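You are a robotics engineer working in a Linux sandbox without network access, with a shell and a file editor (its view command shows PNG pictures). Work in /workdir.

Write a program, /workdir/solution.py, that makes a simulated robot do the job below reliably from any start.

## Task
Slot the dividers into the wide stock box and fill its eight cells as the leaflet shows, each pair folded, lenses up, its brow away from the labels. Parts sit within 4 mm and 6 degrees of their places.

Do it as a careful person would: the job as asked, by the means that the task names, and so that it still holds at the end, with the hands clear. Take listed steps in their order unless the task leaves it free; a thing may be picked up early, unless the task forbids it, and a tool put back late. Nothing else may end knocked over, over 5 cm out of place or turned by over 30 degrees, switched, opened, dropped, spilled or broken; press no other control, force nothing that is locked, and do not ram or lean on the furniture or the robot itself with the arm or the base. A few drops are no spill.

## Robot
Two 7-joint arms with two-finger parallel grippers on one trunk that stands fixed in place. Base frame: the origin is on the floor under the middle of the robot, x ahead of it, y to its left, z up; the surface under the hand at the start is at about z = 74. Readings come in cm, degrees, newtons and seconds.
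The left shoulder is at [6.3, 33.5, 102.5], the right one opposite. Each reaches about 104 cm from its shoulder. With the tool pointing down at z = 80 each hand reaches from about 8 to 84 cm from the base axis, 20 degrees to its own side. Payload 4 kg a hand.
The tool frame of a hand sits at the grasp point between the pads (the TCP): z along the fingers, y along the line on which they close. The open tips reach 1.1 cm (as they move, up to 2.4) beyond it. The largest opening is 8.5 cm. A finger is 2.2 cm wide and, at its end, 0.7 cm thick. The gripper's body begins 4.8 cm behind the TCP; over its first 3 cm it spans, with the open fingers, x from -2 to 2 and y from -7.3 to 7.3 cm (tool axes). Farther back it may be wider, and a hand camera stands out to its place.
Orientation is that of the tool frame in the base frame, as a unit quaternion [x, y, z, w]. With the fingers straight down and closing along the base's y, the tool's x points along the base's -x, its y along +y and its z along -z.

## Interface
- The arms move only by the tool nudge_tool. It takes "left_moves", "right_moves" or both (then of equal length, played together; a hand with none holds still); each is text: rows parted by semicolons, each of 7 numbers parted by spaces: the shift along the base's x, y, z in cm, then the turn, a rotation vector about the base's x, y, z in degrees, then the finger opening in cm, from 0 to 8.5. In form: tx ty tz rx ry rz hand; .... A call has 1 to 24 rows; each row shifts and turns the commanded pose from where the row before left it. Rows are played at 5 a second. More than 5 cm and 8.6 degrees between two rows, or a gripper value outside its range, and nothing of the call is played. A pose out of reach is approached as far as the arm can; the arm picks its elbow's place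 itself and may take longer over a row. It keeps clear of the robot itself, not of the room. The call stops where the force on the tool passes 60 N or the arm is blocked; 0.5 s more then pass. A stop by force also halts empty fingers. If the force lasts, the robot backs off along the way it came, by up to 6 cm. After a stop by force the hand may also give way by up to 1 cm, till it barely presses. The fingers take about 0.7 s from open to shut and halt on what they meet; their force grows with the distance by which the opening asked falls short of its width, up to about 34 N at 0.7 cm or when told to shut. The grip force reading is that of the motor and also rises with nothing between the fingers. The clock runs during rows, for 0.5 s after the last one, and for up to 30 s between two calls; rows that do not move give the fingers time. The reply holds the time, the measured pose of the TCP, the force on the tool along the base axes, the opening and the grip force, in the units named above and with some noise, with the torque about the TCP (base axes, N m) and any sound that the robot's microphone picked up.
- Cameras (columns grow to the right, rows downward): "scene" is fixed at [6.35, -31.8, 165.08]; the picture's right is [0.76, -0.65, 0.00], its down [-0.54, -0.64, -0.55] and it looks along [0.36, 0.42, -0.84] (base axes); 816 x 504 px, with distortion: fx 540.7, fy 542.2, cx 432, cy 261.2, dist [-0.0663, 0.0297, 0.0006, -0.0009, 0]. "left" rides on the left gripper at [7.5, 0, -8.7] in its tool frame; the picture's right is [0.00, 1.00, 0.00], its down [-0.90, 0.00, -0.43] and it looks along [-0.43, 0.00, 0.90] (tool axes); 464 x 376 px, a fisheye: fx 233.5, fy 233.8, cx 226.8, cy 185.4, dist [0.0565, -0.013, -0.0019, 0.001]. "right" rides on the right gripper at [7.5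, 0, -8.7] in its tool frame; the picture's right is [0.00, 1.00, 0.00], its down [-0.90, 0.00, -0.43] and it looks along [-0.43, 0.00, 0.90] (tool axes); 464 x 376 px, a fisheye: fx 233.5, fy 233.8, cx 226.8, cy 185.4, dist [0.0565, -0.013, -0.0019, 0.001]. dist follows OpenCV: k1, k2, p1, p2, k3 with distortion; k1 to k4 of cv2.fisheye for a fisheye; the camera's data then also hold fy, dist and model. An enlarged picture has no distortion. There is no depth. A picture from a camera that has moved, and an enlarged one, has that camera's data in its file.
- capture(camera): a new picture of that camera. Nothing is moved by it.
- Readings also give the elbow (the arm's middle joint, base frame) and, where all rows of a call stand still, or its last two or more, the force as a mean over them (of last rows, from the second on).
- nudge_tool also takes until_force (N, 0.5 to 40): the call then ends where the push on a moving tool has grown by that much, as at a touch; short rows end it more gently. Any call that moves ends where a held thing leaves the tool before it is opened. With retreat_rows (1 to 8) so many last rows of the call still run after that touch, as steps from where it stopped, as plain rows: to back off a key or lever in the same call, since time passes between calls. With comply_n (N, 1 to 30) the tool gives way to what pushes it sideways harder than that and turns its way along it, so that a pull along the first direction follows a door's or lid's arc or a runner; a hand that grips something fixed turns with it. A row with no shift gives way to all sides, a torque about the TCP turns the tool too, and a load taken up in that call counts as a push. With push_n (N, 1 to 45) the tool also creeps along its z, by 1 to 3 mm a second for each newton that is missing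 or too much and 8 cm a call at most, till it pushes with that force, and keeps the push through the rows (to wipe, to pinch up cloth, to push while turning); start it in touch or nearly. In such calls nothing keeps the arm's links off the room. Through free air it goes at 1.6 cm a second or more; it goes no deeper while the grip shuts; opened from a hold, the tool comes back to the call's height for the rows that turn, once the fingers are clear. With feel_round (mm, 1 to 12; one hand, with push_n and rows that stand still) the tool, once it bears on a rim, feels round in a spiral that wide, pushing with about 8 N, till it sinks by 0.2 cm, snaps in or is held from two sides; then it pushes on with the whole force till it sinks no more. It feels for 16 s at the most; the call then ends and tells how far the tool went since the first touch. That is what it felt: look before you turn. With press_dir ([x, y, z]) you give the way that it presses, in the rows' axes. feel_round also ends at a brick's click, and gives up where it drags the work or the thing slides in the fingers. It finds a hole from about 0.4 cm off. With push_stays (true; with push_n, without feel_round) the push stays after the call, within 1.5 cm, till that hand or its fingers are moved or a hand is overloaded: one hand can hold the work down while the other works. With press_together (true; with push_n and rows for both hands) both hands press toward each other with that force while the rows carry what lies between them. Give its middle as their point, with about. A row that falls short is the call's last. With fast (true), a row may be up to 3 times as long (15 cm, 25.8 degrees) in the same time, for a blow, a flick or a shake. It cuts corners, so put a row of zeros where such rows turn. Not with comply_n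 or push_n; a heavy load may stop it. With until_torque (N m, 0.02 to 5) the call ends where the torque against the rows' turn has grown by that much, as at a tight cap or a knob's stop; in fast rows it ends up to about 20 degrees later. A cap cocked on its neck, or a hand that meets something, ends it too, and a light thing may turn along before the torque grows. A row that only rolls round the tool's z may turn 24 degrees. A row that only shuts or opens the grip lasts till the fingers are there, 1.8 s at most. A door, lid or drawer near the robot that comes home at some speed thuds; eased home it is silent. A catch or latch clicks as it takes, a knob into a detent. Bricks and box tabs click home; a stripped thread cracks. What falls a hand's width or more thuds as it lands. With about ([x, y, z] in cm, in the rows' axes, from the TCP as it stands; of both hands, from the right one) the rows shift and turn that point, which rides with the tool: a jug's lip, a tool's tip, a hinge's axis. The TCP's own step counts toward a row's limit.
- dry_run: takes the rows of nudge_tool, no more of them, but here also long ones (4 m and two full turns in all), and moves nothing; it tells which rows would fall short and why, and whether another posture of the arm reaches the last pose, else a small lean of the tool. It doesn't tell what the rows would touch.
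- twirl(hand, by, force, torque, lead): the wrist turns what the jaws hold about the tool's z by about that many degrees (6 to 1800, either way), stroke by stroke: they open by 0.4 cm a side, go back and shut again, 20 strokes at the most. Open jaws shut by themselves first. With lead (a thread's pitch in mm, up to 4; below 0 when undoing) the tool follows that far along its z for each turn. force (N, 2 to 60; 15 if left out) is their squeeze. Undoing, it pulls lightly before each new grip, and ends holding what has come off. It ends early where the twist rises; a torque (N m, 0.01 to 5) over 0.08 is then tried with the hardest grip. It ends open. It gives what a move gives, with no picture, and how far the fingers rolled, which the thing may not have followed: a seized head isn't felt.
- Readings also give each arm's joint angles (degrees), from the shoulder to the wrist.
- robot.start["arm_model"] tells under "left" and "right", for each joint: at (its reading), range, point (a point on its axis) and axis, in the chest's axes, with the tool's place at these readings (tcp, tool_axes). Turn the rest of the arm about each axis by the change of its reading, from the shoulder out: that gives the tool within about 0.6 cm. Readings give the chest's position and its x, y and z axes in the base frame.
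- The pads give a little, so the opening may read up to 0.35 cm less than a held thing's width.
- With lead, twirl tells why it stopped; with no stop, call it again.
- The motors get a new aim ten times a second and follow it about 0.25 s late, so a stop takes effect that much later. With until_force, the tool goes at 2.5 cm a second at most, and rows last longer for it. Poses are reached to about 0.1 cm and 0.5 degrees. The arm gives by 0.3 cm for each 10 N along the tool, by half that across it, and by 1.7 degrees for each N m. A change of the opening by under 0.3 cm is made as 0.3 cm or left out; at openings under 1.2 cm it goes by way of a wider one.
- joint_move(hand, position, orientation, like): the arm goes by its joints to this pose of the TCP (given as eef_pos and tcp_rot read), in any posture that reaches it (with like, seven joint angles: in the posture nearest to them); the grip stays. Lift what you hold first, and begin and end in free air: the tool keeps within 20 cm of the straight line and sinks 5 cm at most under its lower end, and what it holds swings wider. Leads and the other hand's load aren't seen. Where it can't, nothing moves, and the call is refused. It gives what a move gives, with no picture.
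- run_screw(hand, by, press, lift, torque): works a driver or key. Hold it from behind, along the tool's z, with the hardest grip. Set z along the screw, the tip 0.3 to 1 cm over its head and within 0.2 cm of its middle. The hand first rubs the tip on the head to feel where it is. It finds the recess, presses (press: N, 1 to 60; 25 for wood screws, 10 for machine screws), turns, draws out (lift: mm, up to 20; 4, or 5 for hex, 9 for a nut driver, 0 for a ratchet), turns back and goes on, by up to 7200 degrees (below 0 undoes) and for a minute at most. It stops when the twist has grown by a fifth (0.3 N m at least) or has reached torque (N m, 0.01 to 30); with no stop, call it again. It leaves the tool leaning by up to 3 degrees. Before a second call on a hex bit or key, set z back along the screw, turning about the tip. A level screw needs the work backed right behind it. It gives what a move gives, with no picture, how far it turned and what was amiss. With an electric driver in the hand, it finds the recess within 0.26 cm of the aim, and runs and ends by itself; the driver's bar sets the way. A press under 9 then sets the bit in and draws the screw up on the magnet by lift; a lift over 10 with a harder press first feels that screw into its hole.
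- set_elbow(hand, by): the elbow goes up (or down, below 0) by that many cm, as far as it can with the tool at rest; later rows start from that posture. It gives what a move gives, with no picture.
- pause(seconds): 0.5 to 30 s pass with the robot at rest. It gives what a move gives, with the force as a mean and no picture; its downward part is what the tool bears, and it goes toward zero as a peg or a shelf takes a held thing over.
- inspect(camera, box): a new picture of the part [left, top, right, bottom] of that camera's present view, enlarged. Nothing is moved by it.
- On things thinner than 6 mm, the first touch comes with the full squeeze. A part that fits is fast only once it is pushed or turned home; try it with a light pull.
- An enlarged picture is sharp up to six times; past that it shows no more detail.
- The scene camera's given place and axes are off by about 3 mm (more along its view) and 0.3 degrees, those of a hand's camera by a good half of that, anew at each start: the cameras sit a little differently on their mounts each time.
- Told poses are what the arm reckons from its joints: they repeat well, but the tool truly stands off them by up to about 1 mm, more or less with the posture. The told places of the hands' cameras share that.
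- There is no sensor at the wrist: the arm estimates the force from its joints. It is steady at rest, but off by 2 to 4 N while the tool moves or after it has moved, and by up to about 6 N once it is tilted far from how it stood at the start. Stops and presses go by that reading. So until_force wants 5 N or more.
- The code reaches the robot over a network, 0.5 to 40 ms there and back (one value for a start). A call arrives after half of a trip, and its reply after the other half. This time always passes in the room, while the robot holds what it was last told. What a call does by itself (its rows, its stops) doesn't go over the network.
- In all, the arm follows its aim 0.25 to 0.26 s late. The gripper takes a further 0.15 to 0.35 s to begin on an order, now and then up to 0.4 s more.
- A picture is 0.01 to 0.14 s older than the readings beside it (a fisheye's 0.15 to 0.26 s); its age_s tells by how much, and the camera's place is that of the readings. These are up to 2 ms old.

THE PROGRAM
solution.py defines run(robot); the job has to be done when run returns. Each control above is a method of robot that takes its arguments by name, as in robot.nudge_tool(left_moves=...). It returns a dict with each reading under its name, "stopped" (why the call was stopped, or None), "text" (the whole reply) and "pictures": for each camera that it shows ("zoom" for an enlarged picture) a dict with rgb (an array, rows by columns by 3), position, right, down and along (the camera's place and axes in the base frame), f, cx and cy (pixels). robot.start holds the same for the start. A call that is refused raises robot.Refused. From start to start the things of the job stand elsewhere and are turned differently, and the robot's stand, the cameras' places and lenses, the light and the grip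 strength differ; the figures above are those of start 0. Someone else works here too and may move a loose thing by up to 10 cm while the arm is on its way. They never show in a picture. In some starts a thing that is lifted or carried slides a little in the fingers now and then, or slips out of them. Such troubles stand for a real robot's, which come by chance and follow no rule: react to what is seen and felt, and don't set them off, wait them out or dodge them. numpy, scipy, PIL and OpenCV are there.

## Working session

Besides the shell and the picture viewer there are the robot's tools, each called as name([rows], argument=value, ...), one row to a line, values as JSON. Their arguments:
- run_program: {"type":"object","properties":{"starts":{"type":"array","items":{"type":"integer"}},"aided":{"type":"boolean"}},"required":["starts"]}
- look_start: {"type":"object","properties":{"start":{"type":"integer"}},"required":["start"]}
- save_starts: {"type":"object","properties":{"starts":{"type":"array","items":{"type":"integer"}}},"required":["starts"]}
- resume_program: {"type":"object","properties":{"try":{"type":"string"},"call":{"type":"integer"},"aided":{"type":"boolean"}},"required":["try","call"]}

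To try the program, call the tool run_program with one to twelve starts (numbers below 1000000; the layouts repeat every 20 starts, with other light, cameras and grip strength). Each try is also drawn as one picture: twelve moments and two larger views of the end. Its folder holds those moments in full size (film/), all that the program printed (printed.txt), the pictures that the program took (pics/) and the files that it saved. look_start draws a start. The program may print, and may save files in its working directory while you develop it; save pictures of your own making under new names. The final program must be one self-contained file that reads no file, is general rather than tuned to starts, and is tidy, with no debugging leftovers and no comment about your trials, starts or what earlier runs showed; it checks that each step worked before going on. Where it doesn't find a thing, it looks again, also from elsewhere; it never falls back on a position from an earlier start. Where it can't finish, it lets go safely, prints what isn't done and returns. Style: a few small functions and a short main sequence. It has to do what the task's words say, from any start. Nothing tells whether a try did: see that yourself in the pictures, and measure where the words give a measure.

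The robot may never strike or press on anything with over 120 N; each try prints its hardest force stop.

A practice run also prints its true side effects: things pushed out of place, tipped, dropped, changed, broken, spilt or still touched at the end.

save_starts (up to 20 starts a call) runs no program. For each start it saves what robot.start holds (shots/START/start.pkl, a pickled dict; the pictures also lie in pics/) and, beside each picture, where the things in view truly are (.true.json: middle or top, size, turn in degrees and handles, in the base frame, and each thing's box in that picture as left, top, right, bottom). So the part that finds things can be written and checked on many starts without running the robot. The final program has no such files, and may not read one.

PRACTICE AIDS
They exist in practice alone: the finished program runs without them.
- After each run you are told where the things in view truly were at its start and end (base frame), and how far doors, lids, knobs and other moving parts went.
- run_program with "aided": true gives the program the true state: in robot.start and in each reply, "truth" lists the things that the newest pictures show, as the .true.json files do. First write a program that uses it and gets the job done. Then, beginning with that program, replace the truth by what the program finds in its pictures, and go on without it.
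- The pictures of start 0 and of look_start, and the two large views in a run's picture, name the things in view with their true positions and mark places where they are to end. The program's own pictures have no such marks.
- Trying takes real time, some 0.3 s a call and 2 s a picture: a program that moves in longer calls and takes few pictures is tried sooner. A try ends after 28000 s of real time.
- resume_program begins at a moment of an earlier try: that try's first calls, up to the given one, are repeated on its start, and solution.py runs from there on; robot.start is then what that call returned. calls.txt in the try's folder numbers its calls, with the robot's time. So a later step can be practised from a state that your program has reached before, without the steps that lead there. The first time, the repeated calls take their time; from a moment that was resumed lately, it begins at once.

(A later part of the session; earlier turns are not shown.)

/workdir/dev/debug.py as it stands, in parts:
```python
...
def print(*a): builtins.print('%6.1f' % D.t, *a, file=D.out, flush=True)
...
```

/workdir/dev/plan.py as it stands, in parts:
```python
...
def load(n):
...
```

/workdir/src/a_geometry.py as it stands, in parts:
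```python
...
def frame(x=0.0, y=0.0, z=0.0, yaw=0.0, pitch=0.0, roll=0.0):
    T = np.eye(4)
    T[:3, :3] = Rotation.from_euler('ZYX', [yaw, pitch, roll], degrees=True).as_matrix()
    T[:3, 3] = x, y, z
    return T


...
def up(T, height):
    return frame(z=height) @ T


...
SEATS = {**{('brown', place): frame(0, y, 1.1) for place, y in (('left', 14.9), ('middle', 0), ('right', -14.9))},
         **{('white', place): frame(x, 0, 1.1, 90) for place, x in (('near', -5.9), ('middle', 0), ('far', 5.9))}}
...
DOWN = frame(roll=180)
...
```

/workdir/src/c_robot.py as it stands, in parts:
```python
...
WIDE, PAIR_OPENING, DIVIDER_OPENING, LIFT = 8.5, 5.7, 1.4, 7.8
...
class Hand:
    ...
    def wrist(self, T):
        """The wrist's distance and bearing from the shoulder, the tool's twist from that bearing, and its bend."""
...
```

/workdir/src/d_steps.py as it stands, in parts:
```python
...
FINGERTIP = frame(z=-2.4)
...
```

```bash
cd /workdir; cat > dev/t32.py <<'EOF'
import sys; sys.path.insert(0,'/workdir/dev')
from plan import *
np.set_printoptions(precision=0,suppress=True,linewidth=200)
b,th=load(0)
import glob
# model of the bend against the joints
rows=[]
for f in glob.glob('/workdir/runs/017_*/joints.pkl'):
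    for n,t,h,p,q,j,el,F in pickle.load(open(f,'rb')):
        H=b.hands[h=='left']; T=frame(*p); T[:3,:3]=Rotation.from_quat(q).as_matrix(); w=H.wrist(T)
        e=np.array(el)-[6.3,33.5*H.side,102.5]; off=(frame(yaw=-w[1])[:3,:3]@e)[1]*H.side
        rows.append([w[0],w[3],j[5],j[3],j[4],off,j[2],H.side])
R_=np.array(rows); d=R_[:,2]-R_[:,1]
print('j6-bend',np.percentile(d,[0,1,10,50,90,99,100]),'j6',np.percentile(R_[:,2],[0,1,50,99,100]),'j5',np.percentile(R_[:,4],[0,1,50,99,100]))
for s in (1,-1): print('elbow out',s,np.percentile(R_[R_[:,7]==s,5],[0,1,10,50,90,99,100]))
print(R_[np.argsort(-R_[:,0])[:5]])
b,th=load(11); h=b.hands[0]
for shift in (0,-3,-6):
  for pitch in (5,15,25,35):
    g=frame(shift,0,-2,pitch=-pitch)@DOWN@FINGERTIP
    print(shift,pitch,np.array(h.wrist(b.box@SEATS['brown','left']@g)),np.array(h.wrist(up(b.box@SEATS['brown','left']@g,LIFT))))
EOF
python dev/t32.py; grep -h "calibrated" runs/01[5-7]*/out.txt
```

```text
j6-bend [-15.  -5.  -2.   0.  15.  55.  71.] j6 [ 10.  16.  44.  96. 104.] j5 [-56. -38.   6.  81.  88.]
elbow out 1 [-20. -12.  -7.   3.  24.  30.  30.]
elbow out -1 [-14. -10.  -4.   2.   6.  10.  14.]
[[ 71.  95.  96.  34.  33.   3. -18.  -1.]
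 [ 70.  88.  96.  35. -52.  -9.  61.   1.]
 [ 70. 105. 104.  38.  23.   1.  -3.  -1.]
 [ 69.  86.  95.  41. -48. -10.  61.   1.]
 [ 69.  86.  88.  40. -18.  -5.  26.   1.]]
0 5 [ 78.  53. -53.  93.] [ 79.  53. -53.  99.]
0 15 [ 75.  57. -57.  87.] [ 76.  57. -57.  93.]
0 25 [ 72.  61. -61.  68.] [ 73.  61. -61.  78.]
0 35 [ 69.  64. -64.  58.] [ 70.  64. -64.  65.]
-3 5 [ 76.  55. -55.  93.] [ 77.  55. -55.  99.]
-3 15 [ 73.  59. -59.  80.] [ 74.  59. -59.  94.]
-3 25 [ 70.  63. -63.  64.] [ 71.  63. -63.  73.]
-3 35 [ 68.  66. -66.  57.] [ 68.  66. -66.  63.]
-6 5 [ 74.  57. -57.  94.] [ 76.  57. -57.  99.]
-6 15 [ 71.  61. -61.  73.] [ 73.  61. -61.  85.]
-6 25 [ 69.  65. -65.  62.] [ 70.  65. -65.  70.]
-6 35 [ 67.  69. -69.  56.] [ 67.  69. -69.  63.]
  31.0 calibrated [45.58 13.85 78.30] 0.1 [0.08 0.15 -0.10 0.11]
  33.7 calibrated [35.54 3.69 78.28] 0.3 [0.04 -0.01 -0.12 0.33]
  34.2 calibrated [55.53 13.77 78.36] -0.0 [0.03 0.07 -0.04 -0.04]
  32.7 calibrated [45.56 -1.14 78.40] -0.1 [0.06 0.16 0.00 -0.07]
  31.0 calibrated [45.58 13.86 78.32] 0.2 [0.08 0.16 -0.08 0.22]
  33.9 calibrated [50.53 -1.30 78.50] 0.0 [0.03 0.00 0.10 0.03]
  33.5 calibrated [35.56 3.71 78.28] 0.3 [0.06 0.01 -0.12 0.28]
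  33.3 calibrated [44.67 -2.20 78.25] 12.1 [0.19 0.07 -0.15 0.10]
  34.3 calibrated [55.55 13.79 78.33] 0.1 [0.05 0.09 -0.07 0.10]
  32.7 calibrated [45.51 -1.17 78.30] 0.1 [0.01 0.13 -0.10 0.07]
  34.0 calibrated [35.53 3.67 78.31] 0.3 [0.03 -0.03 -0.09 0.29]
  32.5 calibrated [35.58 -1.10 78.19] 0.2 [0.08 0.20 -0.21 0.22]
  33.9 calibrated [55.52 13.73 78.35] -0.0 [0.02 0.03 -0.05 -0.00]
  32.8 calibrated [45.51 -1.18 78.31] -0.1 [0.01 0.12 -0.09 -0.05]
  32.6 calibrated [40.60 8.71 78.33] 0.2 [0.10 0.01 -0.07 0.22]
```

```bash
cd /workdir; ls; ls dev runs; wc -l src/*; cat dev/build.sh; cat src/a_geometry.py
```

```text
dev
pics
runs
shots
solution.py
src
start0
dev:
aided.py
brief.sh
build.sh
cal.pkl
cdata.pkl
cdata.py
core.py
debug.py
dv.py
e1.py
gdata.pkl
gdata.py
geo.py
gl.py
gmodel.pkl
gmodel2.pkl
lib0.py
logs.py
mont.py
pdata.pkl
pdata.py
plan.py
s1.py
s2.py
show.py
t1.py
t10.py
t11.py
t12.py
t13.py
t14.py
t15.py
t16.py
t17.py
t18.py
t19.py
t2.py
t20.py
t21.py
t22.py
t23.py
t24.py
t25.py
t26.py
t27.py
t28.py
t29.py
t3.py
t30.py
t31.py
t32.py
t4.py
t5.py
t6.py
t7.py
t8.py
t9.py
vis.py

runs:
002_start1
003_start3
004_start3
005_start3
006_start3
007_start3
008_start3
009_start3
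010_start0
010_start1
010_start4
011_start0
012_start0
012_start1
013_start10
013_start11
013_start15
013_start16
013_start17
013_start18
013_start19
013_start2
013_start4
013_start5
013_start6
013_start7
014_start0
014_start11
014_start17
014_start2
015_start20
015_start22
015_start31
015_start37
016_start20
016_start21
016_start22
016_start24
016_start31
016_start37
017_start22
017_start23
017_start24
017_start31
017_start37
017_start38
  117 src/a_geometry.py
  317 src/b_vision.py
  219 src/c_robot.py
  320 src/d_steps.py
  973 total
#!/bin/bash
cd /workdir
cat src/a_geometry.py src/b_vision.py src/c_robot.py src/d_steps.py > solution.py
[ "$1" = debug ] && cat dev/debug.py >> solution.py
python -m pyflakes solution.py 2>/dev/null; python -c "import ast;ast.parse(open('/workdir/solution.py').read())"; wc -l solution.py
"""Slots the dividers into the wide stock box and fills its eight cells as the leaflet shows.

Lengths are in cm and angles in degrees; a pose is a 4 x 4 matrix in the base frame.
"""
from contextlib import suppress
from itertools import product

import cv2
import numpy as np
from scipy import ndimage
from scipy.optimize import least_squares
from scipy.spatial import cKDTree
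from scipy.spatial.transform import Rotation

inv, norm = np.linalg.inv, np.linalg.norm


class Failed(Exception):
    """A step did not work out."""


# ---------------------------------------------------------------- geometry

def frame(x=0.0, y=0.0, z=0.0, yaw=0.0, pitch=0.0, roll=0.0):
    T = np.eye(4)
    T[:3, :3] = Rotation.from_euler('ZYX', [yaw, pitch, roll], degrees=True).as_matrix()
    T[:3, 3] = x, y, z
    return T


def offset(v):
    """The pose given by a shift and a rotation vector."""
    T = frame(*v[:3])
    T[:3, :3] = Rotation.from_rotvec(v[3:], degrees=True).as_matrix()
    return T


def difference(A, B):
    """Shift and rotation vector of B in the axes of A."""
    T = inv(A) @ B
    return np.r_[T[:3, 3], Rotation.from_matrix(T[:3, :3]).as_rotvec(degrees=True)]


def apply(T, points):
    return np.asarray(points, float) @ T[:3, :3].T + T[:3, 3]


def up(T, height):
    return frame(z=height) @ T


def yaw_of(T):
    """The heading of a pose, taken from its y axis so that it holds for any pitch."""
    return np.degrees(np.arctan2(-T[0, 1], T[1, 1]))


def pitch_of(T):
    return np.degrees(np.arctan2(-T[2, 0], T[2, 2]))


def unit(v):
    return v / (norm(v, axis=-1, keepdims=True) + 1e-12)


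# ---------------------------------------------------------------- the kit
# The box's frame lies in the middle of its rim: x away from the labels, which face the robot, y to the left.
# A divider's frame lies in the middle of its top edge, x along it.
# A pair's frame has x toward the brow and z out of the lenses.

TABLE, RIM_OVER_TABLE, RIM_OVER_BOARD, BOX_DEPTH = 74.0, 4.4, 3.5, 3.1
DIVIDER_HEIGHT, DIVIDER_LENGTH = 4.2, {'brown': 23.9, 'white': 32.9}
SEATS = {**{('brown', place): frame(0, y, 1.1) for place, y in (('left', 14.9), ('middle', 0), ('right', -14.9))},
         **{('white', place): frame(x, 0, 1.1, 90) for place, x in (('near', -5.9), ('middle', 0), ('far', 5.9))}}
ROWS = {'blue': 8.85, 'green': 2.95, 'yellow': -2.95, 'red': -8.85}
COLUMNS = {'sunglasses': 7.45, 'reading glasses': -7.45}
RESTING, PAIR_HEIGHT = frame(roll=4.5), 1.3
CELLS = {(colour, kind): frame(ROWS[colour], COLUMNS[kind], PAIR_HEIGHT - BOX_DEPTH) @ RESTING
         for kind in COLUMNS for colour in ROWS}
DOWN = frame(roll=180)


def stripe(start, end, width, normal=(0, 0, 1)):
    """Pieces of a thin face (or of an edge, at width 0): rows of middle, half span, direction across and width."""
    start, span = np.array(start, float), np.subtract(end, start)
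    n = max(1, round(norm(span)))
    return np.array([[*start + span * (i + 0.5) / n, *span * 0.4 / n, *unit(np.cross(span, normal)), width]
                     for i in range(n)])


def wire(scale):
    """A folded pair as a chain of balls: rows of x, y, z, radius and whether it belongs to the front."""
    scale = np.array([scale, 1, 1, 1])
    rim = [(1.35, 5.87, .32, .27), (.05, 5.89, .32, .17), (-1.24, 5.53, .31, .16), (-1.9, 4.77, .36, .16),
           (-2.08, 3.37, .46, .16), (-1.89, 1.92, .55, .16), (-1.16, 1.21, .57, .16), (0, .92, .57, .17),
           (1.28, .96, .64, .28), (1.98, 1.76, .6, .31), (2.1, 3.5, .52, .31), (1.97, 5, .36, .32)]
    front = [[(1.42, 6.77, -.12, .26), *rim, rim[0]], [(.66, .85, .57, .19), (1.02, 0, .67, .28)]]
    temples = [[(1.48, 6.59, -.46, .23), (1.38, .57, -.56, .19), (.8, -2.66, -.61, .16), (-1.3, -5.6, -.61, .17)],
               [(1.53, -6.53, -.52, .24), (1.41, -.45, -1.05, .17), (.8, 2.56, -1.44, .14), (-1.34, 5.53, -1.65, .2)]]
    lines = [line * scale * [1, side, 1, 1] for line in front for side in (1, -1)]
    lines += [np.r_[line[:2] * scale, line[2:]] for line in temples]
    return np.array([[*ball, i < 4] for i, line in enumerate(lines) for a, b in zip(line, line[1:])
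                     for ball in np.linspace(a, b, round(norm(b - a) / 0.12), endpoint=False)])


WIRES = {'sunglasses': wire(1.0), 'reading glasses': wire(0.79)}
LENSES = np.array([[x, y * side, 0.4] for x, y, side in product((-0.7, 0, 0.7), (2.4, 3.4, 4.4), (1, -1))])
RIM = np.vstack([stripe([x, -16, 0], [x, 16, 0], 0.7) for x in (-12, 12)] +
                [stripe([-11, y, 0], [11, y, 0], 0.3) for y in (-16.72, 16.72)])
PADS = np.vstack([stripe(np.multiply(a, [1, s, 1]), np.multiply(b, [1, s, 1]), 0, n) for s in (1, -1) for a, b, n in (
    ([0.96, 4.45, 1.1], [0.96, 4.6, 1.1], (0, 0, 1)), ([0.96, 4.6, 1.1], [0.96, 4.75, 1.1], (0, 0, 1)),
    ([-0.8, 4.23, 1.1], [0.7, 4.23, 1.1], (0, 0, 1)), ([-1.08, 4.25, -1.0], [-1.08, 4.23, 0.7], (1, 0, 0)))])


WALLS = np.vstack([np.linspace((x, -16.7, top - z), (x, 16.7, top - z), 90) for z in (0.15, 1.4, 2.6)
                   for x, top in ((-12, 0), (-11.8, 0), (-5.9, 1.1), (0, 1.1), (5.9, 1.1), (11.8, 0), (12, 0))] +
                  [np.linspace((-12, y, top - z), (12, y, top - z), 70) for z in (0.15, 1.4, 2.6)
                   for y, top in ((-16.7, 0), (-14.9, 1.1), (0, 1.1), (14.9, 1.1), (16.7, 0))])
```

```bash
cd /workdir; cat src/b_vision.py
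```

```text
# ---------------------------------------------------------------- pictures

# Half the outline of the shut and of the open gripper, where its camera sees it on the tool's yz plane.
SHUT = np.array([(0, -4.2), (0, -4.2), (0, -2.2), (0, 1), (0, 4.1), (1.1, 4.1), (1.7, -.1), (3.4, -.7), (7.6, -5.7), (9, -11)])
OPEN = np.array([(0, -4.2), (2.8, -4.2), (3.8, -3.3), (3.9, 0), (4.9, 2.5), (5.8, 2.5), (6.8, -1.7), (8.9, -2.6), (9.1, -6.6),
                 (9, -11)])


class View:
    """A fisheye picture with the pose of its camera and a mask of what the gripper leaves clear."""

    def __init__(self, picture, tool, mount, opening):
        self.camera, self.eye = tool @ mount, (tool @ mount)[:3, 3]
        self.focus = np.array([picture['f'], picture['fy']])
        self.centre = np.array([picture['cx'], picture['cy']]) - 0.5
        self.bend = [*picture['dist'][::-1], 1]
        self.log = np.log(cv2.GaussianBlur(np.asarray(picture['rgb'], np.float32), (0, 0), 0.6) + 8)
        half = SHUT + (OPEN - SHUT) * (max(opening, 0) / 8.5) ** np.array([1, 2.5])
        gripper = self.project(apply(tool, np.insert(np.r_[half, half[::-1] * [-1, 1]], 0, 0, axis=1)))
        clear = np.zeros(self.log.shape[:2], np.float32)
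        cv2.circle(clear, self.centre.astype(int).tolist(), int(1.1 * self.focus[0]), 1, -1)
        self.clear = cv2.erode(cv2.fillPoly(clear, [gripper.round().astype(np.int32)], 0), np.ones((5, 5)))

    def project(self, points):
        p = apply(inv(self.camera), points)
        r = norm(p[..., :2], axis=-1, keepdims=True) + 1e-9
        angle = np.arctan2(r, p[..., 2:])
        return p[..., :2] / r * angle * np.polyval(self.bend, angle ** 2) * self.focus + self.centre

    def rays(self, pixels):
        p = (pixels - self.centre) / self.focus
        table = np.linspace(0, 1.5, 300)
        angle = np.interp(norm(p, axis=1, keepdims=True), table * np.polyval(self.bend, table ** 2), table)
        return np.c_[unit(p) * np.sin(angle), np.cos(angle)] @ self.camera[:3, :3].T

    def ground(self, rays, z):
        return self.eye + rays[:, :3] * (z - self.eye[2]) / np.minimum(rays[:, 2:3], -0.05)

    def sample(self, image, points):
        pixels = self.project(points).astype(np.float32).reshape(len(points), -1, 2)
        return cv2.remap(image, pixels, None, cv2.INTER_LINEAR).reshape(points.shape[:-1] + image.shape[2:])

    def shows(self, points):
        return self.sample(self.clear, points) > 0.9

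    def tint(self, colour, least=0.25):
        """Mask of the pixels that have this frame colour, without its blur into the dark."""
        u, v = self.log[..., 0] - self.log[..., 1], self.log[..., 1] - self.log[..., 2]
        light, clipped, cool = self.log.max(2), self.log[..., 0] > 5.45, 0.4 * cv2.blur(v, (41, 41)).clip(0) - v
        tests = {'red': (u, u - 0.8 * v), 'yellow': (v - 1.3 * u, 4 * u + clipped), 'blue': (cool, cool - 0.3 * u),
                 'green': (0.7 * v - 0.85 * u, 4 * v, 0.25 - 2.5 * u - clipped)}[colour]
        light = light * (np.min(tests, axis=0) > least)
        return (light > np.maximum(cv2.dilate(light, np.ones((3, 3))) - 0.5 / (4 * least), 3.7)).astype(np.float32)


# ---------------------------------------------------------------- seeing the box and the dividers

STEP = 0.025


def cross_sections(view, T, model, shifts):
    """The colours across each piece of a model, and whether the picture shows them."""
    points = apply(T, model[:, None, None, :3] + model[:, None, None, 6:9] * shifts[:, None, None] +
                   model[:, None, None, 3:6] * np.linspace(-1, 1, 5)[:, None])
    return view.sample(view.log, points).mean(2), view.shows(points).all(2)


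def stripe_response(view, T, model, reach):
    """How much each piece looks like the middle of a lit top face, for sideways shifts up to reach."""
    n, pad = int(reach / STEP), 24
    shifts = np.arange(-n - pad, n + pad + 1) * STEP
    colour, shown = cross_sections(view, T, model, shifts)
    edge = norm(np.roll(colour, -2, 1) - np.roll(colour, 2, 1), axis=2) * shown
    light, half = colour.mean(2), np.round(model[:, 9:] / 2 / STEP).astype(int)

    def at(image, shift):
        return np.take_along_axis(image, np.arange(pad, pad + 2 * n + 1) + shift, 1)
    lit = at(light, 0 * half) > np.minimum(at(light, -half - 5), at(light, half + 5))
    return np.sqrt(at(edge, -half) * at(edge, half)) * lit, shifts[pad:-pad]


def brink_response(view, T, model, reach, side):
    """The same for a view from one side: the top is lighter than the face and differs from what lies behind."""
    shifts = np.arange(-int(reach / STEP), int(reach / STEP) + 1) * STEP
    (behind, _), (rear, _), (top, shown), (face, _), (lower, _) = (
        cross_sections(view, T, model, shifts + side * y) for y in (-0.23, -0.07, 0.09, 0.21, 0.5))
    steps = np.minimum((top - face).mean(2), (top - lower).mean(2)), abs(rear - behind).mean(2) - 0.01
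    return 0.8 * np.clip(steps, 0, 0.15).sum(0) * shown, shifts


def match_stripes(view, T, model, reach):
    """Model points, the pixels at which they show, and weighted picture directions across their stripes."""
    response, shifts = stripe_response(view, T, model, reach)
    best, peak = response.argmax(1), response.max(1)
    good = (peak > 0.04) & (best > 0) & (best < len(shifts) - 1)
    if not good.any():
        return np.zeros((1, 3)), np.zeros((1, 2)), np.zeros((1, 2))
    near = (np.maximum(response - 0.7 * peak[:, None], 0) * (abs(shifts - shifts[best, None]) < 0.13))[good]
    model = model[good]
    seen = model[:, :3] + model[:, 6:9] * (near @ shifts / near.sum(1))[:, None]
    pixels, along, across = (view.project(apply(T, seen + 0.1 * d)) for d in (0, model[:, 3:6], model[:, 6:9]))
    normal = unit(along - pixels)[:, ::-1] * [1, -1]
    per_cm = 10 * abs(((across - pixels) * normal).sum(1))
    return model[:, :3], pixels, normal * (np.minimum(peak[good] / 0.12, 1) / np.maximum(per_cm, 10))[:, None]


def fit_stripes(view, T, model, spread, reaches):
    """The pose near T at which a model of thin faces best explains the picture."""
    v, spread = np.zeros(6), np.array(spread)
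    for reach in reaches:
        points, pixels, normal = match_stripes(view, T @ offset(v * spread), model, reach)

        def misfit(v):
            r = ((view.project(apply(T @ offset(v * spread), points)) - pixels) * normal).sum(1) / (0.13 * reach)
            return np.r_[np.sign(r) * np.sqrt(2 * np.log1p(r * r / 2)), v]
        v = least_squares(misfit, np.zeros(6), max_nfev=30, xtol=1e-4, ftol=1e-4).x
    return T @ offset(v * spread)


def camera_from_pads(view, tool):
    """The camera's true pose, from where it sees the wide-open finger pads against a light ground."""
    ground = np.median(view.sample(view.log, apply(tool, [[0, y, 1.1] for y in range(-3, 4)]))[:, 0])
    view.log, view.clear[:] = np.maximum(view.log[..., [0, 0, 0]], ground - 0.4), 1
    seen = fit_stripes(view, tool, PADS, [0.22] * 3 + [0.1] * 3, (0.8, 0.3, 0.15))
    return tool @ inv(seen) @ view.camera


def fit_box(view, T, tops, reaches=(0.6, 0.3, 0.2), rise=0.01):
    """The share of the visible rim that is confirmed, and the pose of the box with these tops of walls and dividers."""
    T = fit_stripes(view, T, tops, [1, 1, rise, 0.01, 0.01, 3], reaches)
    confirmed = stripe_response(view, T, RIM, 0.12)[0].max(1) > 0.05
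    return confirmed.sum() / max(view.shows(apply(T, RIM[:, :3])).sum(), 0.4 * len(RIM)), T


def plan_view(view, T, half, step):
    """The picture laid flat on the xy plane of T, rows along x; the last channel tells where it shows that plane."""
    x, y = np.meshgrid(*[np.arange(-half, half + step / 2, step)] * 2, indexing='ij')
    return view.sample(np.dstack([view.log, view.clear]), apply(T, np.stack([x, y, 0 * x], -1)))


def turned(plan, angle):
    """A plan view in axes that are turned by this angle about its middle."""
    middle = (len(plan) - 1) / 2
    return cv2.warpAffine(plan, cv2.getRotationMatrix2D((middle, middle), -angle, 1), plan.shape[:2])


def ridges(plan, gap, slack):
    """From 0 to 1: how much a plan view is lighter than on both sides, this many pixels away along y."""
    light, shown = plan[..., 0] + plan[..., 1] + plan[..., 2], plan[..., 3] > 0.9
    sides = np.maximum(np.roll(light, gap, 1), np.roll(light, -gap, 1))
    shown = shown & np.roll(shown, gap, 1) & np.roll(shown, -gap, 1)
    return cv2.dilate(np.clip((light - sides) / 0.36, 0, 1) * shown, np.ones((1, slack)))


def search_box(view, around, tops):
    """Like fit_box, from afar: looks for four light wall tops round a warm-coloured floor."""
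    half, step = 45, 0.2
    whole, found = plan_view(view, around, half, step), []
    for yaw in np.arange(-39, 40, 1.5):
        plan = turned(whole, yaw)
        sides = cv2.blur(ridges(plan, 3, 5), (1, 110))
        ends = cv2.blur(ridges(plan.transpose(1, 0, 2), 4, 5).T, (160, 1))
        warm = np.clip(plan[..., 0] - plan[..., 2], 0, 0.5) * plan[..., 3]
        beside = cv2.blur(warm, (40, 110))
        score = (np.roll(sides, 84, 1) + np.roll(sides, -84, 1) + np.roll(ends, 60, 0) + np.roll(ends, -60, 0) +
                 6 * (cv2.blur(warm, (160, 110)) - np.maximum(np.roll(beside, 120, 1), np.roll(beside, -120, 1))))
        x, y = np.array(np.unravel_index(score.argmax(), score.shape)) * step - half
        found.append((score.max(), around @ frame(yaw=yaw) @ frame(x, y)))
    T = best_of(found)[1]
    return best_of(fit_box(view, T @ frame(y=y), tops, (0.9, 0.5, 0.25), 0.3) for y in (0, -1.4, 1.4))


def search_dividers(views, around, length):
    """Rough poses of standing dividers, the clearest first: light lines of this length on which two views agree."""
    half, step = 60, 0.1
    plans, found, n = [plan_view(view, around, half, step) for view in views], [], round(length / step)
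    for yaw in np.arange(-9, 10, 1.5):
        once = twice = np.float32(0)
        for lines in (ridges(turned(plan, yaw), 4, 3) for plan in plans):
            once, twice = np.maximum(once, lines), np.maximum(twice, np.minimum(once, lines))
        beyond = cv2.blur(twice, (1, 30))
        score = cv2.blur(twice, (1, n)) - 0.25 * (np.roll(beyond, n // 2 + 18, 0) + np.roll(beyond, -n // 2 - 18, 0))
        for peak in np.argwhere((score > 0.5) & (score == cv2.dilate(score, np.ones((n, 15))))):
            found.append((score[tuple(peak)], around @ frame(yaw=yaw) @ frame(*peak * step - half)))
    kept = []
    for _, T in sorted(found, key=lambda f: -f[0]):
        if all(norm(difference(K, T)[:2] / [length / 2, 2.4]) > 1 for K in kept):
            kept.append(T)
    return kept


def sight_plane(view, T, length, low, high):
    """The plane through the camera and a divider's top, sought from y = low to high, by preference at T."""
    model = stripe([length / 2, 0, 0], [-length / 2, 0, 0], 0.3)
    aside, reach = apply(inv(T), view.eye)[1], max(-low, high)
    response, shifts = (stripe_response(view, T, model, reach) if abs(aside) < 4 else
                        brink_response(view, T, model, reach, np.sign(aside)))
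    a, b = (ends.ravel() for ends in np.meshgrid(*[np.flatnonzero((shifts >= low) & (shifts <= high))] * 2))
    columns = np.round(a[:, None] + (b - a)[:, None] * (model[:, 0] / length + 0.5)).astype(int)
    lines = np.tanh(response / 0.2)[np.arange(len(model)), columns]
    best = (lines.sum(1) * np.exp(-np.maximum(abs(shifts[a]), abs(shifts[b])).clip(0.3) / 2)).argmax()
    if np.sum(lines[best] > 0.2) < 0.65 * max(view.shows(apply(T, model[:, :3])).sum(), 0.5 * length):
        raise Failed('no divider to be seen there')
    ends = apply(T, [[-length / 2, shifts[a[best]], 0], [length / 2, shifts[b[best]], 0]])
    normal = unit(np.cross(*(ends - view.eye)))
    return np.r_[normal, -normal @ view.eye]


def divider_in_planes(T, length, planes):
    """The pose of a divider near T whose top lies in both planes."""
    local = np.array(planes) @ T
    ends = apply(T, [[x, *np.linalg.solve(local[:, 1:3], -local[:, 3] - local[:, 0] * x)]
                     for x in (-length / 2, length / 2)])
    x, y, z = unit(ends[1] - ends[0])
    return frame(*ends.mean(0), np.degrees(np.arctan2(y, x)), -np.degrees(np.arcsin(z)))


def divider_shift(view, T, length):
    """How far a divider lies along the x of T, from the upright edge at which its top and its face end."""
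    x, face = np.arange(-4, 4, STEP), 0.15 * np.sign(apply(inv(T), view.eye)[1])
    points = apply(T, [[(length / 2 + shift, face * (depth > 0), -depth) for depth in (0, 0.45, 1, 1.6)] for shift in x])
    slope = ndimage.gaussian_filter1d(view.sample(view.log, points), 3, axis=0, order=1) / STEP
    edge = norm(slope, axis=2) * view.shows(points)
    clarity = np.tanh(edge / 0.5).mean(1) * np.exp(-(x / 3) ** 2)
    if clarity.max() < 0.22:
        raise Failed('its end does not show')
    edge = edge.mean(1) * (abs(x - x[clarity.argmax()]) < 0.5)
    return np.average(x, weights=np.maximum(edge - 0.6 * edge.max(), 0))


# ---------------------------------------------------------------- seeing the glasses

def best_of(scored):
    return max(scored, key=lambda item: item[0], default=(0, None))


def outline(view, colour):
    """The border of all that has this colour: rows of a ray and the outward direction across it."""
    mask = view.tint(colour)
    border = np.r_[np.argwhere(np.diff(mask, axis=0)) + [0.5, 0], np.argwhere(np.diff(mask, axis=1)) + [0, 0.5]]
    slopes = [ndimage.map_coordinates(s, border.T, order=1) for s in np.gradient(cv2.GaussianBlur(mask, (0, 0), 1))]
    rays = view.rays(border[:, ::-1])
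    return np.c_[rays, unit(view.rays((border - unit(np.transpose(slopes)))[:, ::-1]) - rays)]


def wire_gaps(view, border, T, balls):
    """For each border ray: the ball that would make it, the outward direction, the gap that way and the distance."""
    eye, rays, out = apply(inv(T), view.eye), border[:, :3] @ T[:3, :3], border[:, 3:] @ T[:3, :3]
    near = cKDTree(unit(balls[:, :3] - eye)).query(rays - out * 0.22 / norm(eye), 6)[1]
    aside = balls[near, :3] + balls[near, 3:4] * out[:, None] - eye
    aside -= (aside * rays[:, None]).sum(2, keepdims=True) * rays[:, None]
    best = np.arange(len(rays)), norm(aside, axis=2).argmin(1)
    return balls[near[best], :3], out, (aside[best] * out).sum(1), norm(aside[best], axis=1)


def unhidden(balls, eye):
    """The balls of a pair without those of the temples that lie behind its lenses."""
    if eye[2] < 3:
        return balls
    x, y, _ = (eye + (balls[:, :3] - eye) * (eye[2] - 0.4) / (eye[2] - balls[:, 2:3])).T
    return balls[(balls[:, 4] > 0) | (abs(x) > balls[:, 0].max()) | (abs(y) > 6) | (abs(y) < 0.9)]


def fit_pair(view, border, name, T, spread, reach):
    """A score from 0 to 1 and the pose near T at which the pair's outline follows the border."""
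    border = border[wire_gaps(view, border, T, WIRES[name[1]])[3] < 1.5 * reach]
    if len(border) < 60:
        return 0, T
    border, balls = border[::len(border) // 500 + 1], unhidden(WIRES[name[1]], apply(inv(T), view.eye))
    v, prior = np.zeros(6), np.diag(np.array(spread, float) ** -2)
    for near in np.maximum(reach * 0.8 ** np.arange(14), 0.2):
        points, out, gap, distance = wire_gaps(view, border, T @ offset(v), balls)
        slope = np.c_[out, np.radians(np.cross(points, out))]
        weight = 200 / len(border) / near ** 2 / (1 + (distance / near) ** 4)
        v -= 1.3 * np.linalg.solve(prior + slope.T @ (slope * weight[:, None]), prior @ v + slope.T @ (gap * weight))
    return pair_score(view, border, name, T @ offset(v)), T @ offset(v)


def pair_score(view, border, name, T):
    """How well a pair of this colour and kind at T explains the picture; lenses down needs clear evidence."""
    (colour, kind), balls = name, WIRES[name[1]]
    explained = np.mean(np.exp(-(wire_gaps(view, border, T, balls)[3] / 0.25) ** 2))
    front = apply(T, balls[balls[:, 4] > 0, :3])
    covered = view.sample(view.tint(colour, 0.1), front)
    covered = covered.sum() / max(np.maximum(view.shows(front), covered).sum(), 0.6 * len(front))
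    dark = np.mean(view.sample(view.log, apply(T, LENSES)).max(1) < 3.9)
    doubt = 0.4 if abs(unit(view.eye - T[:3, 3]) @ T[:3, 2]) > 0.5 else 0.8
    return explained * covered * (1 if (dark > 0.3) == (kind == 'sunglasses') else doubt) * (1 if T[2, 2] > -0.5 else 0.85)


def pair_guesses(view, border, z):
    """Poses to start from, for each patch of the border that is about as long as a pair."""
    points = view.ground(border, z)[:, :2]
    points = points[norm(points - view.eye[:2], axis=1) < 32]
    cells = tuple(np.round((points - view.eye[:2]) / 0.4).astype(int).T + 82)
    grid = np.zeros((165, 165), bool)
    grid[cells] = True
    labels = ndimage.label(ndimage.binary_dilation(grid))[0][cells]
    for patch in (points[labels == label] for label in np.flatnonzero(np.bincount(labels) > 60)):
        axes = np.linalg.eigh(np.cov(patch.T))[1]
        low, high = np.percentile(patch @ axes, [1, 99], axis=0)
        if 8 < high[1] - low[1] < 18:
            yaw = np.degrees(np.arctan2(axes[1, 0], axes[0, 0]))
            for flip, pitch in product((0, 180), (0, 66, 180, -70)):
                yield frame(*axes @ (low + high) / 2, z, yaw + flip, pitch) @ RESTING


def search_pair(view, name, z, *starts):
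    """Like fit_pair, for the best of all that the view shows at about this height."""
    border = outline(view, name[0])
    score, T = best_of(fit_pair(view, border, name, T, [1.5, 1.5, 1, 5, 20, 10], 1.5)
                       for T in (*starts, *pair_guesses(view, border, z)))
    if not score:
        return 0, None
    level = abs(pitch_of(T)) < 17
    T = T @ frame(pitch=-pitch_of(T) * level)
    return fit_pair(view, border, name, T, [0.5, 0.5, 0.5, 3, 0.5 if level else 10, 5], 0.5)
```

```bash
cd /workdir; cat src/c_robot.py
```

```text
# ---------------------------------------------------------------- moving

WIDE, PAIR_OPENING, DIVIDER_OPENING, LIFT = 8.5, 5.7, 1.4, 7.8
CAMERA, UPPER_ARM, FOREARM = frame(7.5, 0, -8.7), 42.1, 31.4


class Hand:
    """An arm with its gripper and its camera."""

    def __init__(self, robot, name):
        self.robot, self.name, self.side = robot, name, 1 if name == 'left' else -1
        self.opening, self.source = WIDE, None
        self.read(robot.start)
        camera = np.eye(4)
        camera[:3] = np.transpose([robot.start['pictures'][name][k] for k in ('right', 'down', 'along', 'position')])
        self.mount = inv(self.pose) @ camera

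    def read(self, reply):
        self.pose = frame(*reply[self.name + '_eef_pos'])
        self.pose[:3, :3] = Rotation.from_quat(reply[self.name + '_tcp_rot']).as_matrix()
        self.width, self.joints = reply[self.name + '_gripper_width'], reply[self.name + '_joint angles']

    def view(self):
        return View(self.robot.capture(camera=self.name)['pictures'][self.name], self.pose, self.mount, self.width)

    def wrist(self, T):
        """The wrist's distance and bearing from the shoulder, the tool's twist from that bearing, and its bend."""
        x, y, z = apply(T, [0, 0, -31]) - [6.3, 33.5 * self.side, 102.5]
        stretch, bearing = norm([x, y, z]), np.degrees(np.arctan2(y, x))
        droop = np.arccos(np.clip((stretch ** 2 + FOREARM ** 2 - UPPER_ARM ** 2) / (2 * stretch * FOREARM), -1, 1))
        ahead, aside, above = T[:3, 2] @ frame(yaw=bearing, pitch=np.degrees(droop - np.arcsin(z / stretch)))[:3, :3]
        bend = np.degrees(np.arccos(ahead)) * (1 if -above > 0.5 * abs(aside) else -1)
        return stretch, bearing, (yaw_of(T @ DOWN) - bearing + 180) % 360 - 180, bend

    def swing(self, T):
        """Goes to T by the joints, into a posture with the elbow up and the wrist unwound."""
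        _, bearing, twist, _ = self.wrist(T)
        like = np.array([-bearing * self.side, 30, 0, 90, 0, 60, -twist * self.side])
        self.read(self.robot.joint_move(hand=self.name, position=T[:3, 3].tolist(), like=like.tolist(),
                                        orientation=Rotation.from_matrix(T[:3, :3]).as_quat().tolist()))

    def straighten(self):
        """Brings the arm back to that posture where it has drifted."""
        if self.joints[5] < 0:
            high = frame(*self.pose[:2, 3], TABLE + 30, yaw_of(self.pose @ DOWN), -15) @ DOWN
            self.go(up(self.pose, high[2, 3] - self.pose[2, 3]))
            self.swing(high)
        elif not -30 < self.joints[2] < 40:
            self.read(self.robot.set_elbow(hand=self.name, by=20))

    def rows(self, A, B, step):
        """Rows from A to B that turn the tool the way round that the wrist allows."""
        spin = np.radians([0, 0, sum(self.wrist(B)[1:3]) - sum(self.wrist(A)[1:3])])
        rest = (Rotation.from_matrix(B[:3, :3] @ A[:3, :3].T) * Rotation.from_rotvec(-spin)).as_rotvec()
        shift = B[:3, 3] - A[:3, 3]
        n = int(max(norm(shift) / step, np.degrees(norm(spin) + norm(rest)) / 8)) + 1
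        turns = [Rotation.from_rotvec(rest * t) * Rotation.from_rotvec(spin * t) for t in np.linspace(0, 1, n + 1)]
        return [[*shift / n, *(b * a.inv()).as_rotvec(degrees=True)] for a, b in zip(turns, turns[1:])]

    def play(self, rows, **limits):
        for i in range(0, len(rows), 24):
            text = '; '.join(' '.join(f'{v:.4f}' for v in (*row, self.opening)) for row in rows[i:i + 24])
            reply = self.robot.nudge_tool(**{self.name + '_moves': text}, **limits)
            self.read(reply)
            if reply['stopped']:
                return False
        return True

    def go(self, *poses, step=4.0, **limits):
        """Moves through these poses and tells whether it came to the last one without a stop."""
        rows = [row for A, B in zip((self.pose, *poses), poses) for row in self.rows(A, B, step)]
        return self.play(rows, **limits) and norm(self.pose[:3, 3] - poses[-1][:3, 3]) < 0.5

    def move(self, *poses, step=4.0):
        """Moves through free air and comes to rest."""
        if not self.go(*poses, poses[-1], step=step):
            raise Failed(f'the {self.name} hand was stopped on its way')

    def feel(self, *poses):
        """Goes down through these poses till it bears on something; returns the height that is left."""
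        for _ in range(3):
            before = self.pose[2, 3]
            if self.go(*poses, step=0.8, until_force=7) or before - self.pose[2, 3] < 0.15:
                break
            poses = [T for T in poses if T[2, 3] < self.pose[2, 3] + 0.05] or poses[-1:]
            if self.pose[2, 3] - poses[-1][2, 3] < 0.5:
                break
        return self.pose[2, 3] - poses[-1][2, 3]

    def grip(self, opening):
        self.opening = opening
        self.play([[0] * 6] * 3)

    def take(self, narrowest, widest):
        opening = self.opening
        self.grip(0)
        if not narrowest < self.width < widest:
            self.grip(opening)
            raise Failed('the fingers did not close on it')
        self.source = self.pose

    def let_go(self):
        """Opens just enough and backs out along the fingers."""
        self.source = None
        if not self.opening:
            self.grip(max(self.width + 0.55, DIVIDER_OPENING))
        if self.pose[2, 3] < TABLE + LIFT + 2:
            back = self.pose @ frame(z=-4)
            self.go(back, up(back, 4), step=2)

    def put_back(self):
        """Returns what the fingers still hold to where it was taken, and lets go."""
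        if self.source is not None:
            self.grip(0)
            if self.width > 0.1:
                over = up(self.source, LIFT)
                self.go(up(self.pose, max(0, over[2, 3] - self.pose[2, 3])), over)
                self.feel(self.source)
        self.let_go()


class Bench:
    """The two hands, of which one works at a time, and what they have seen."""

    def __init__(self, robot):
        self.hands = [Hand(robot, 'right'), Hand(robot, 'left')]
        self.hand, self.box, self.tops, self.views = self.hands[0], None, RIM, []
        self.seen, self.spares, self.spots = {}, {}, {}

    def allows(self, hand, *poses):
        """Whether the hand reaches these poses and stays away from where the other one waits."""
        for T in poses:
            (stretch, _, twist, bend), outward = hand.wrist(T), hand.side * (inv(self.box) @ T)[1, 3]
            if not (27 < stretch < 71.8 and abs(twist) < 160 and 15 < bend < 112 and outward > -22.5):
                return False
        return True

    def rise(self, hand, height):
        if hand.pose[2, 3] < height - 2:
            hand.move(up(hand.pose, height - hand.pose[2, 3]), step=2)

    def park(self, hand):
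        self.rise(hand, self.box[2, 3] + 8)
        y = apply(self.box, [38 - self.box[0, 3], 42 * hand.side, 0])[1]
        hand.move(up(hand.pose, max(0, self.box[2, 3] + 14 - hand.pose[2, 3])), frame(38, y, self.box[2, 3] + 20) @ DOWN)

    def travel(self, hand, opening, *poses, height=8.0):
        """Goes up to this height over the rim, across to the first pose and on through the others."""
        if hand is not self.hand:
            self.park(self.hand)
            self.hand = hand
        height += self.box[2, 3]
        self.rise(hand, height)
        hand.straighten()
        hand.opening = opening
        hand.move(*(up(T, height - T[2, 3]) for T in (hand.pose, poses[0]) if T[2, 3] < height - 0.5), *poses)

    def look(self, T, aside=0.0, height=21.0, hands=None):
        """A view from above T, heading along its x; the camera leans where the arm would not reach otherwise."""
        options = []
        for hand, lean, roll in product(hands or self.hands, (0, 15, -15, 30, 45), (0, 15, -15)):
            eye = frame(*T[:3, 3], yaw_of(T)) @ frame(-height * np.tan(np.radians(lean)), aside, height)
            tool = eye @ frame(roll=roll - np.degrees(aside / height)) @ frame(pitch=-14 - lean) @ DOWN @ inv(CAMERA)
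            if self.allows(hand, tool):
                options.append((-abs(lean) - 0.8 * abs(roll) - 10 * (hand is not self.hand), (hand, tool)))
        if not options:
            raise Failed('no hand can look there')
        hand, tool = best_of(options)[1]
        self.travel(hand, WIDE, tool)
        return self.glance()

    def glance(self):
        """A view from where the working hand is; over the box it also updates the box's pose."""
        view = self.hand.view()
        x, y, z = apply(inv(self.box), view.eye)
        if abs(x) < 16 and abs(y) < 15.7 and z > 13:
            support, T = fit_box(view, self.box, self.tops)
            if support < 0.6 and z > 18:
                support, T = search_box(view, self.box, self.tops)
            if support > 0.8:
                self.box = T
        return view

    def recover(self):
        """Frees the hand after a step that failed, and sees whether the box was pushed."""
        self.hand.put_back()
        with suppress(Failed):
            self.look(self.box, height=24)

    def find_box(self):
        for x, y, z in ((43, 17, 104), (50, 17, 110), (43, 32, 110)):
            for hand in self.hands:
                hand.swing(frame(x, y * hand.side, z, pitch=-12) @ DOWN)
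                hand.grip(WIDE)
            around = frame(x, 0, TABLE + RIM_OVER_TABLE)
            support, T = best_of(search_box(hand.view(), around, RIM) for hand in self.hands)
            if support > 0.8:
                self.box = T
                return self.park(self.hands[1])
        raise Failed('the box is not to be seen')

    def calibrate(self):
        """Finds how each camera sits on its hand, with the box's floor as the ground for the finger pads."""
        for hand in self.hands:
            view = self.look(self.box @ frame(9, 4 * hand.side), height=20, hands=[hand])
            hand.mount = inv(hand.pose) @ camera_from_pads(view, hand.pose)
            support, T = fit_box(hand.view(), self.box, RIM, rise=0.5)
            if support < 0.8:
                raise Failed(f'the {hand.name} camera does not confirm the box')
            self.box = T

    def survey(self):
        """Looks over the whole table, each time from other places."""
        shift = np.random.default_rng().uniform(-4, 4, 2) if self.views else (0, 0)
        self.views = []
        for y, x in ((28, 2), (42, 2), (42, 16), (28, 16), (0, 16), (0, 2), (-28, 2), (-28, 16), (-42, 16), (-42, 2)):
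            with suppress(Failed):
                self.views.append(self.look(self.box @ frame(x + shift[0], y + shift[1] * (abs(y) < 40)), height=24))
```

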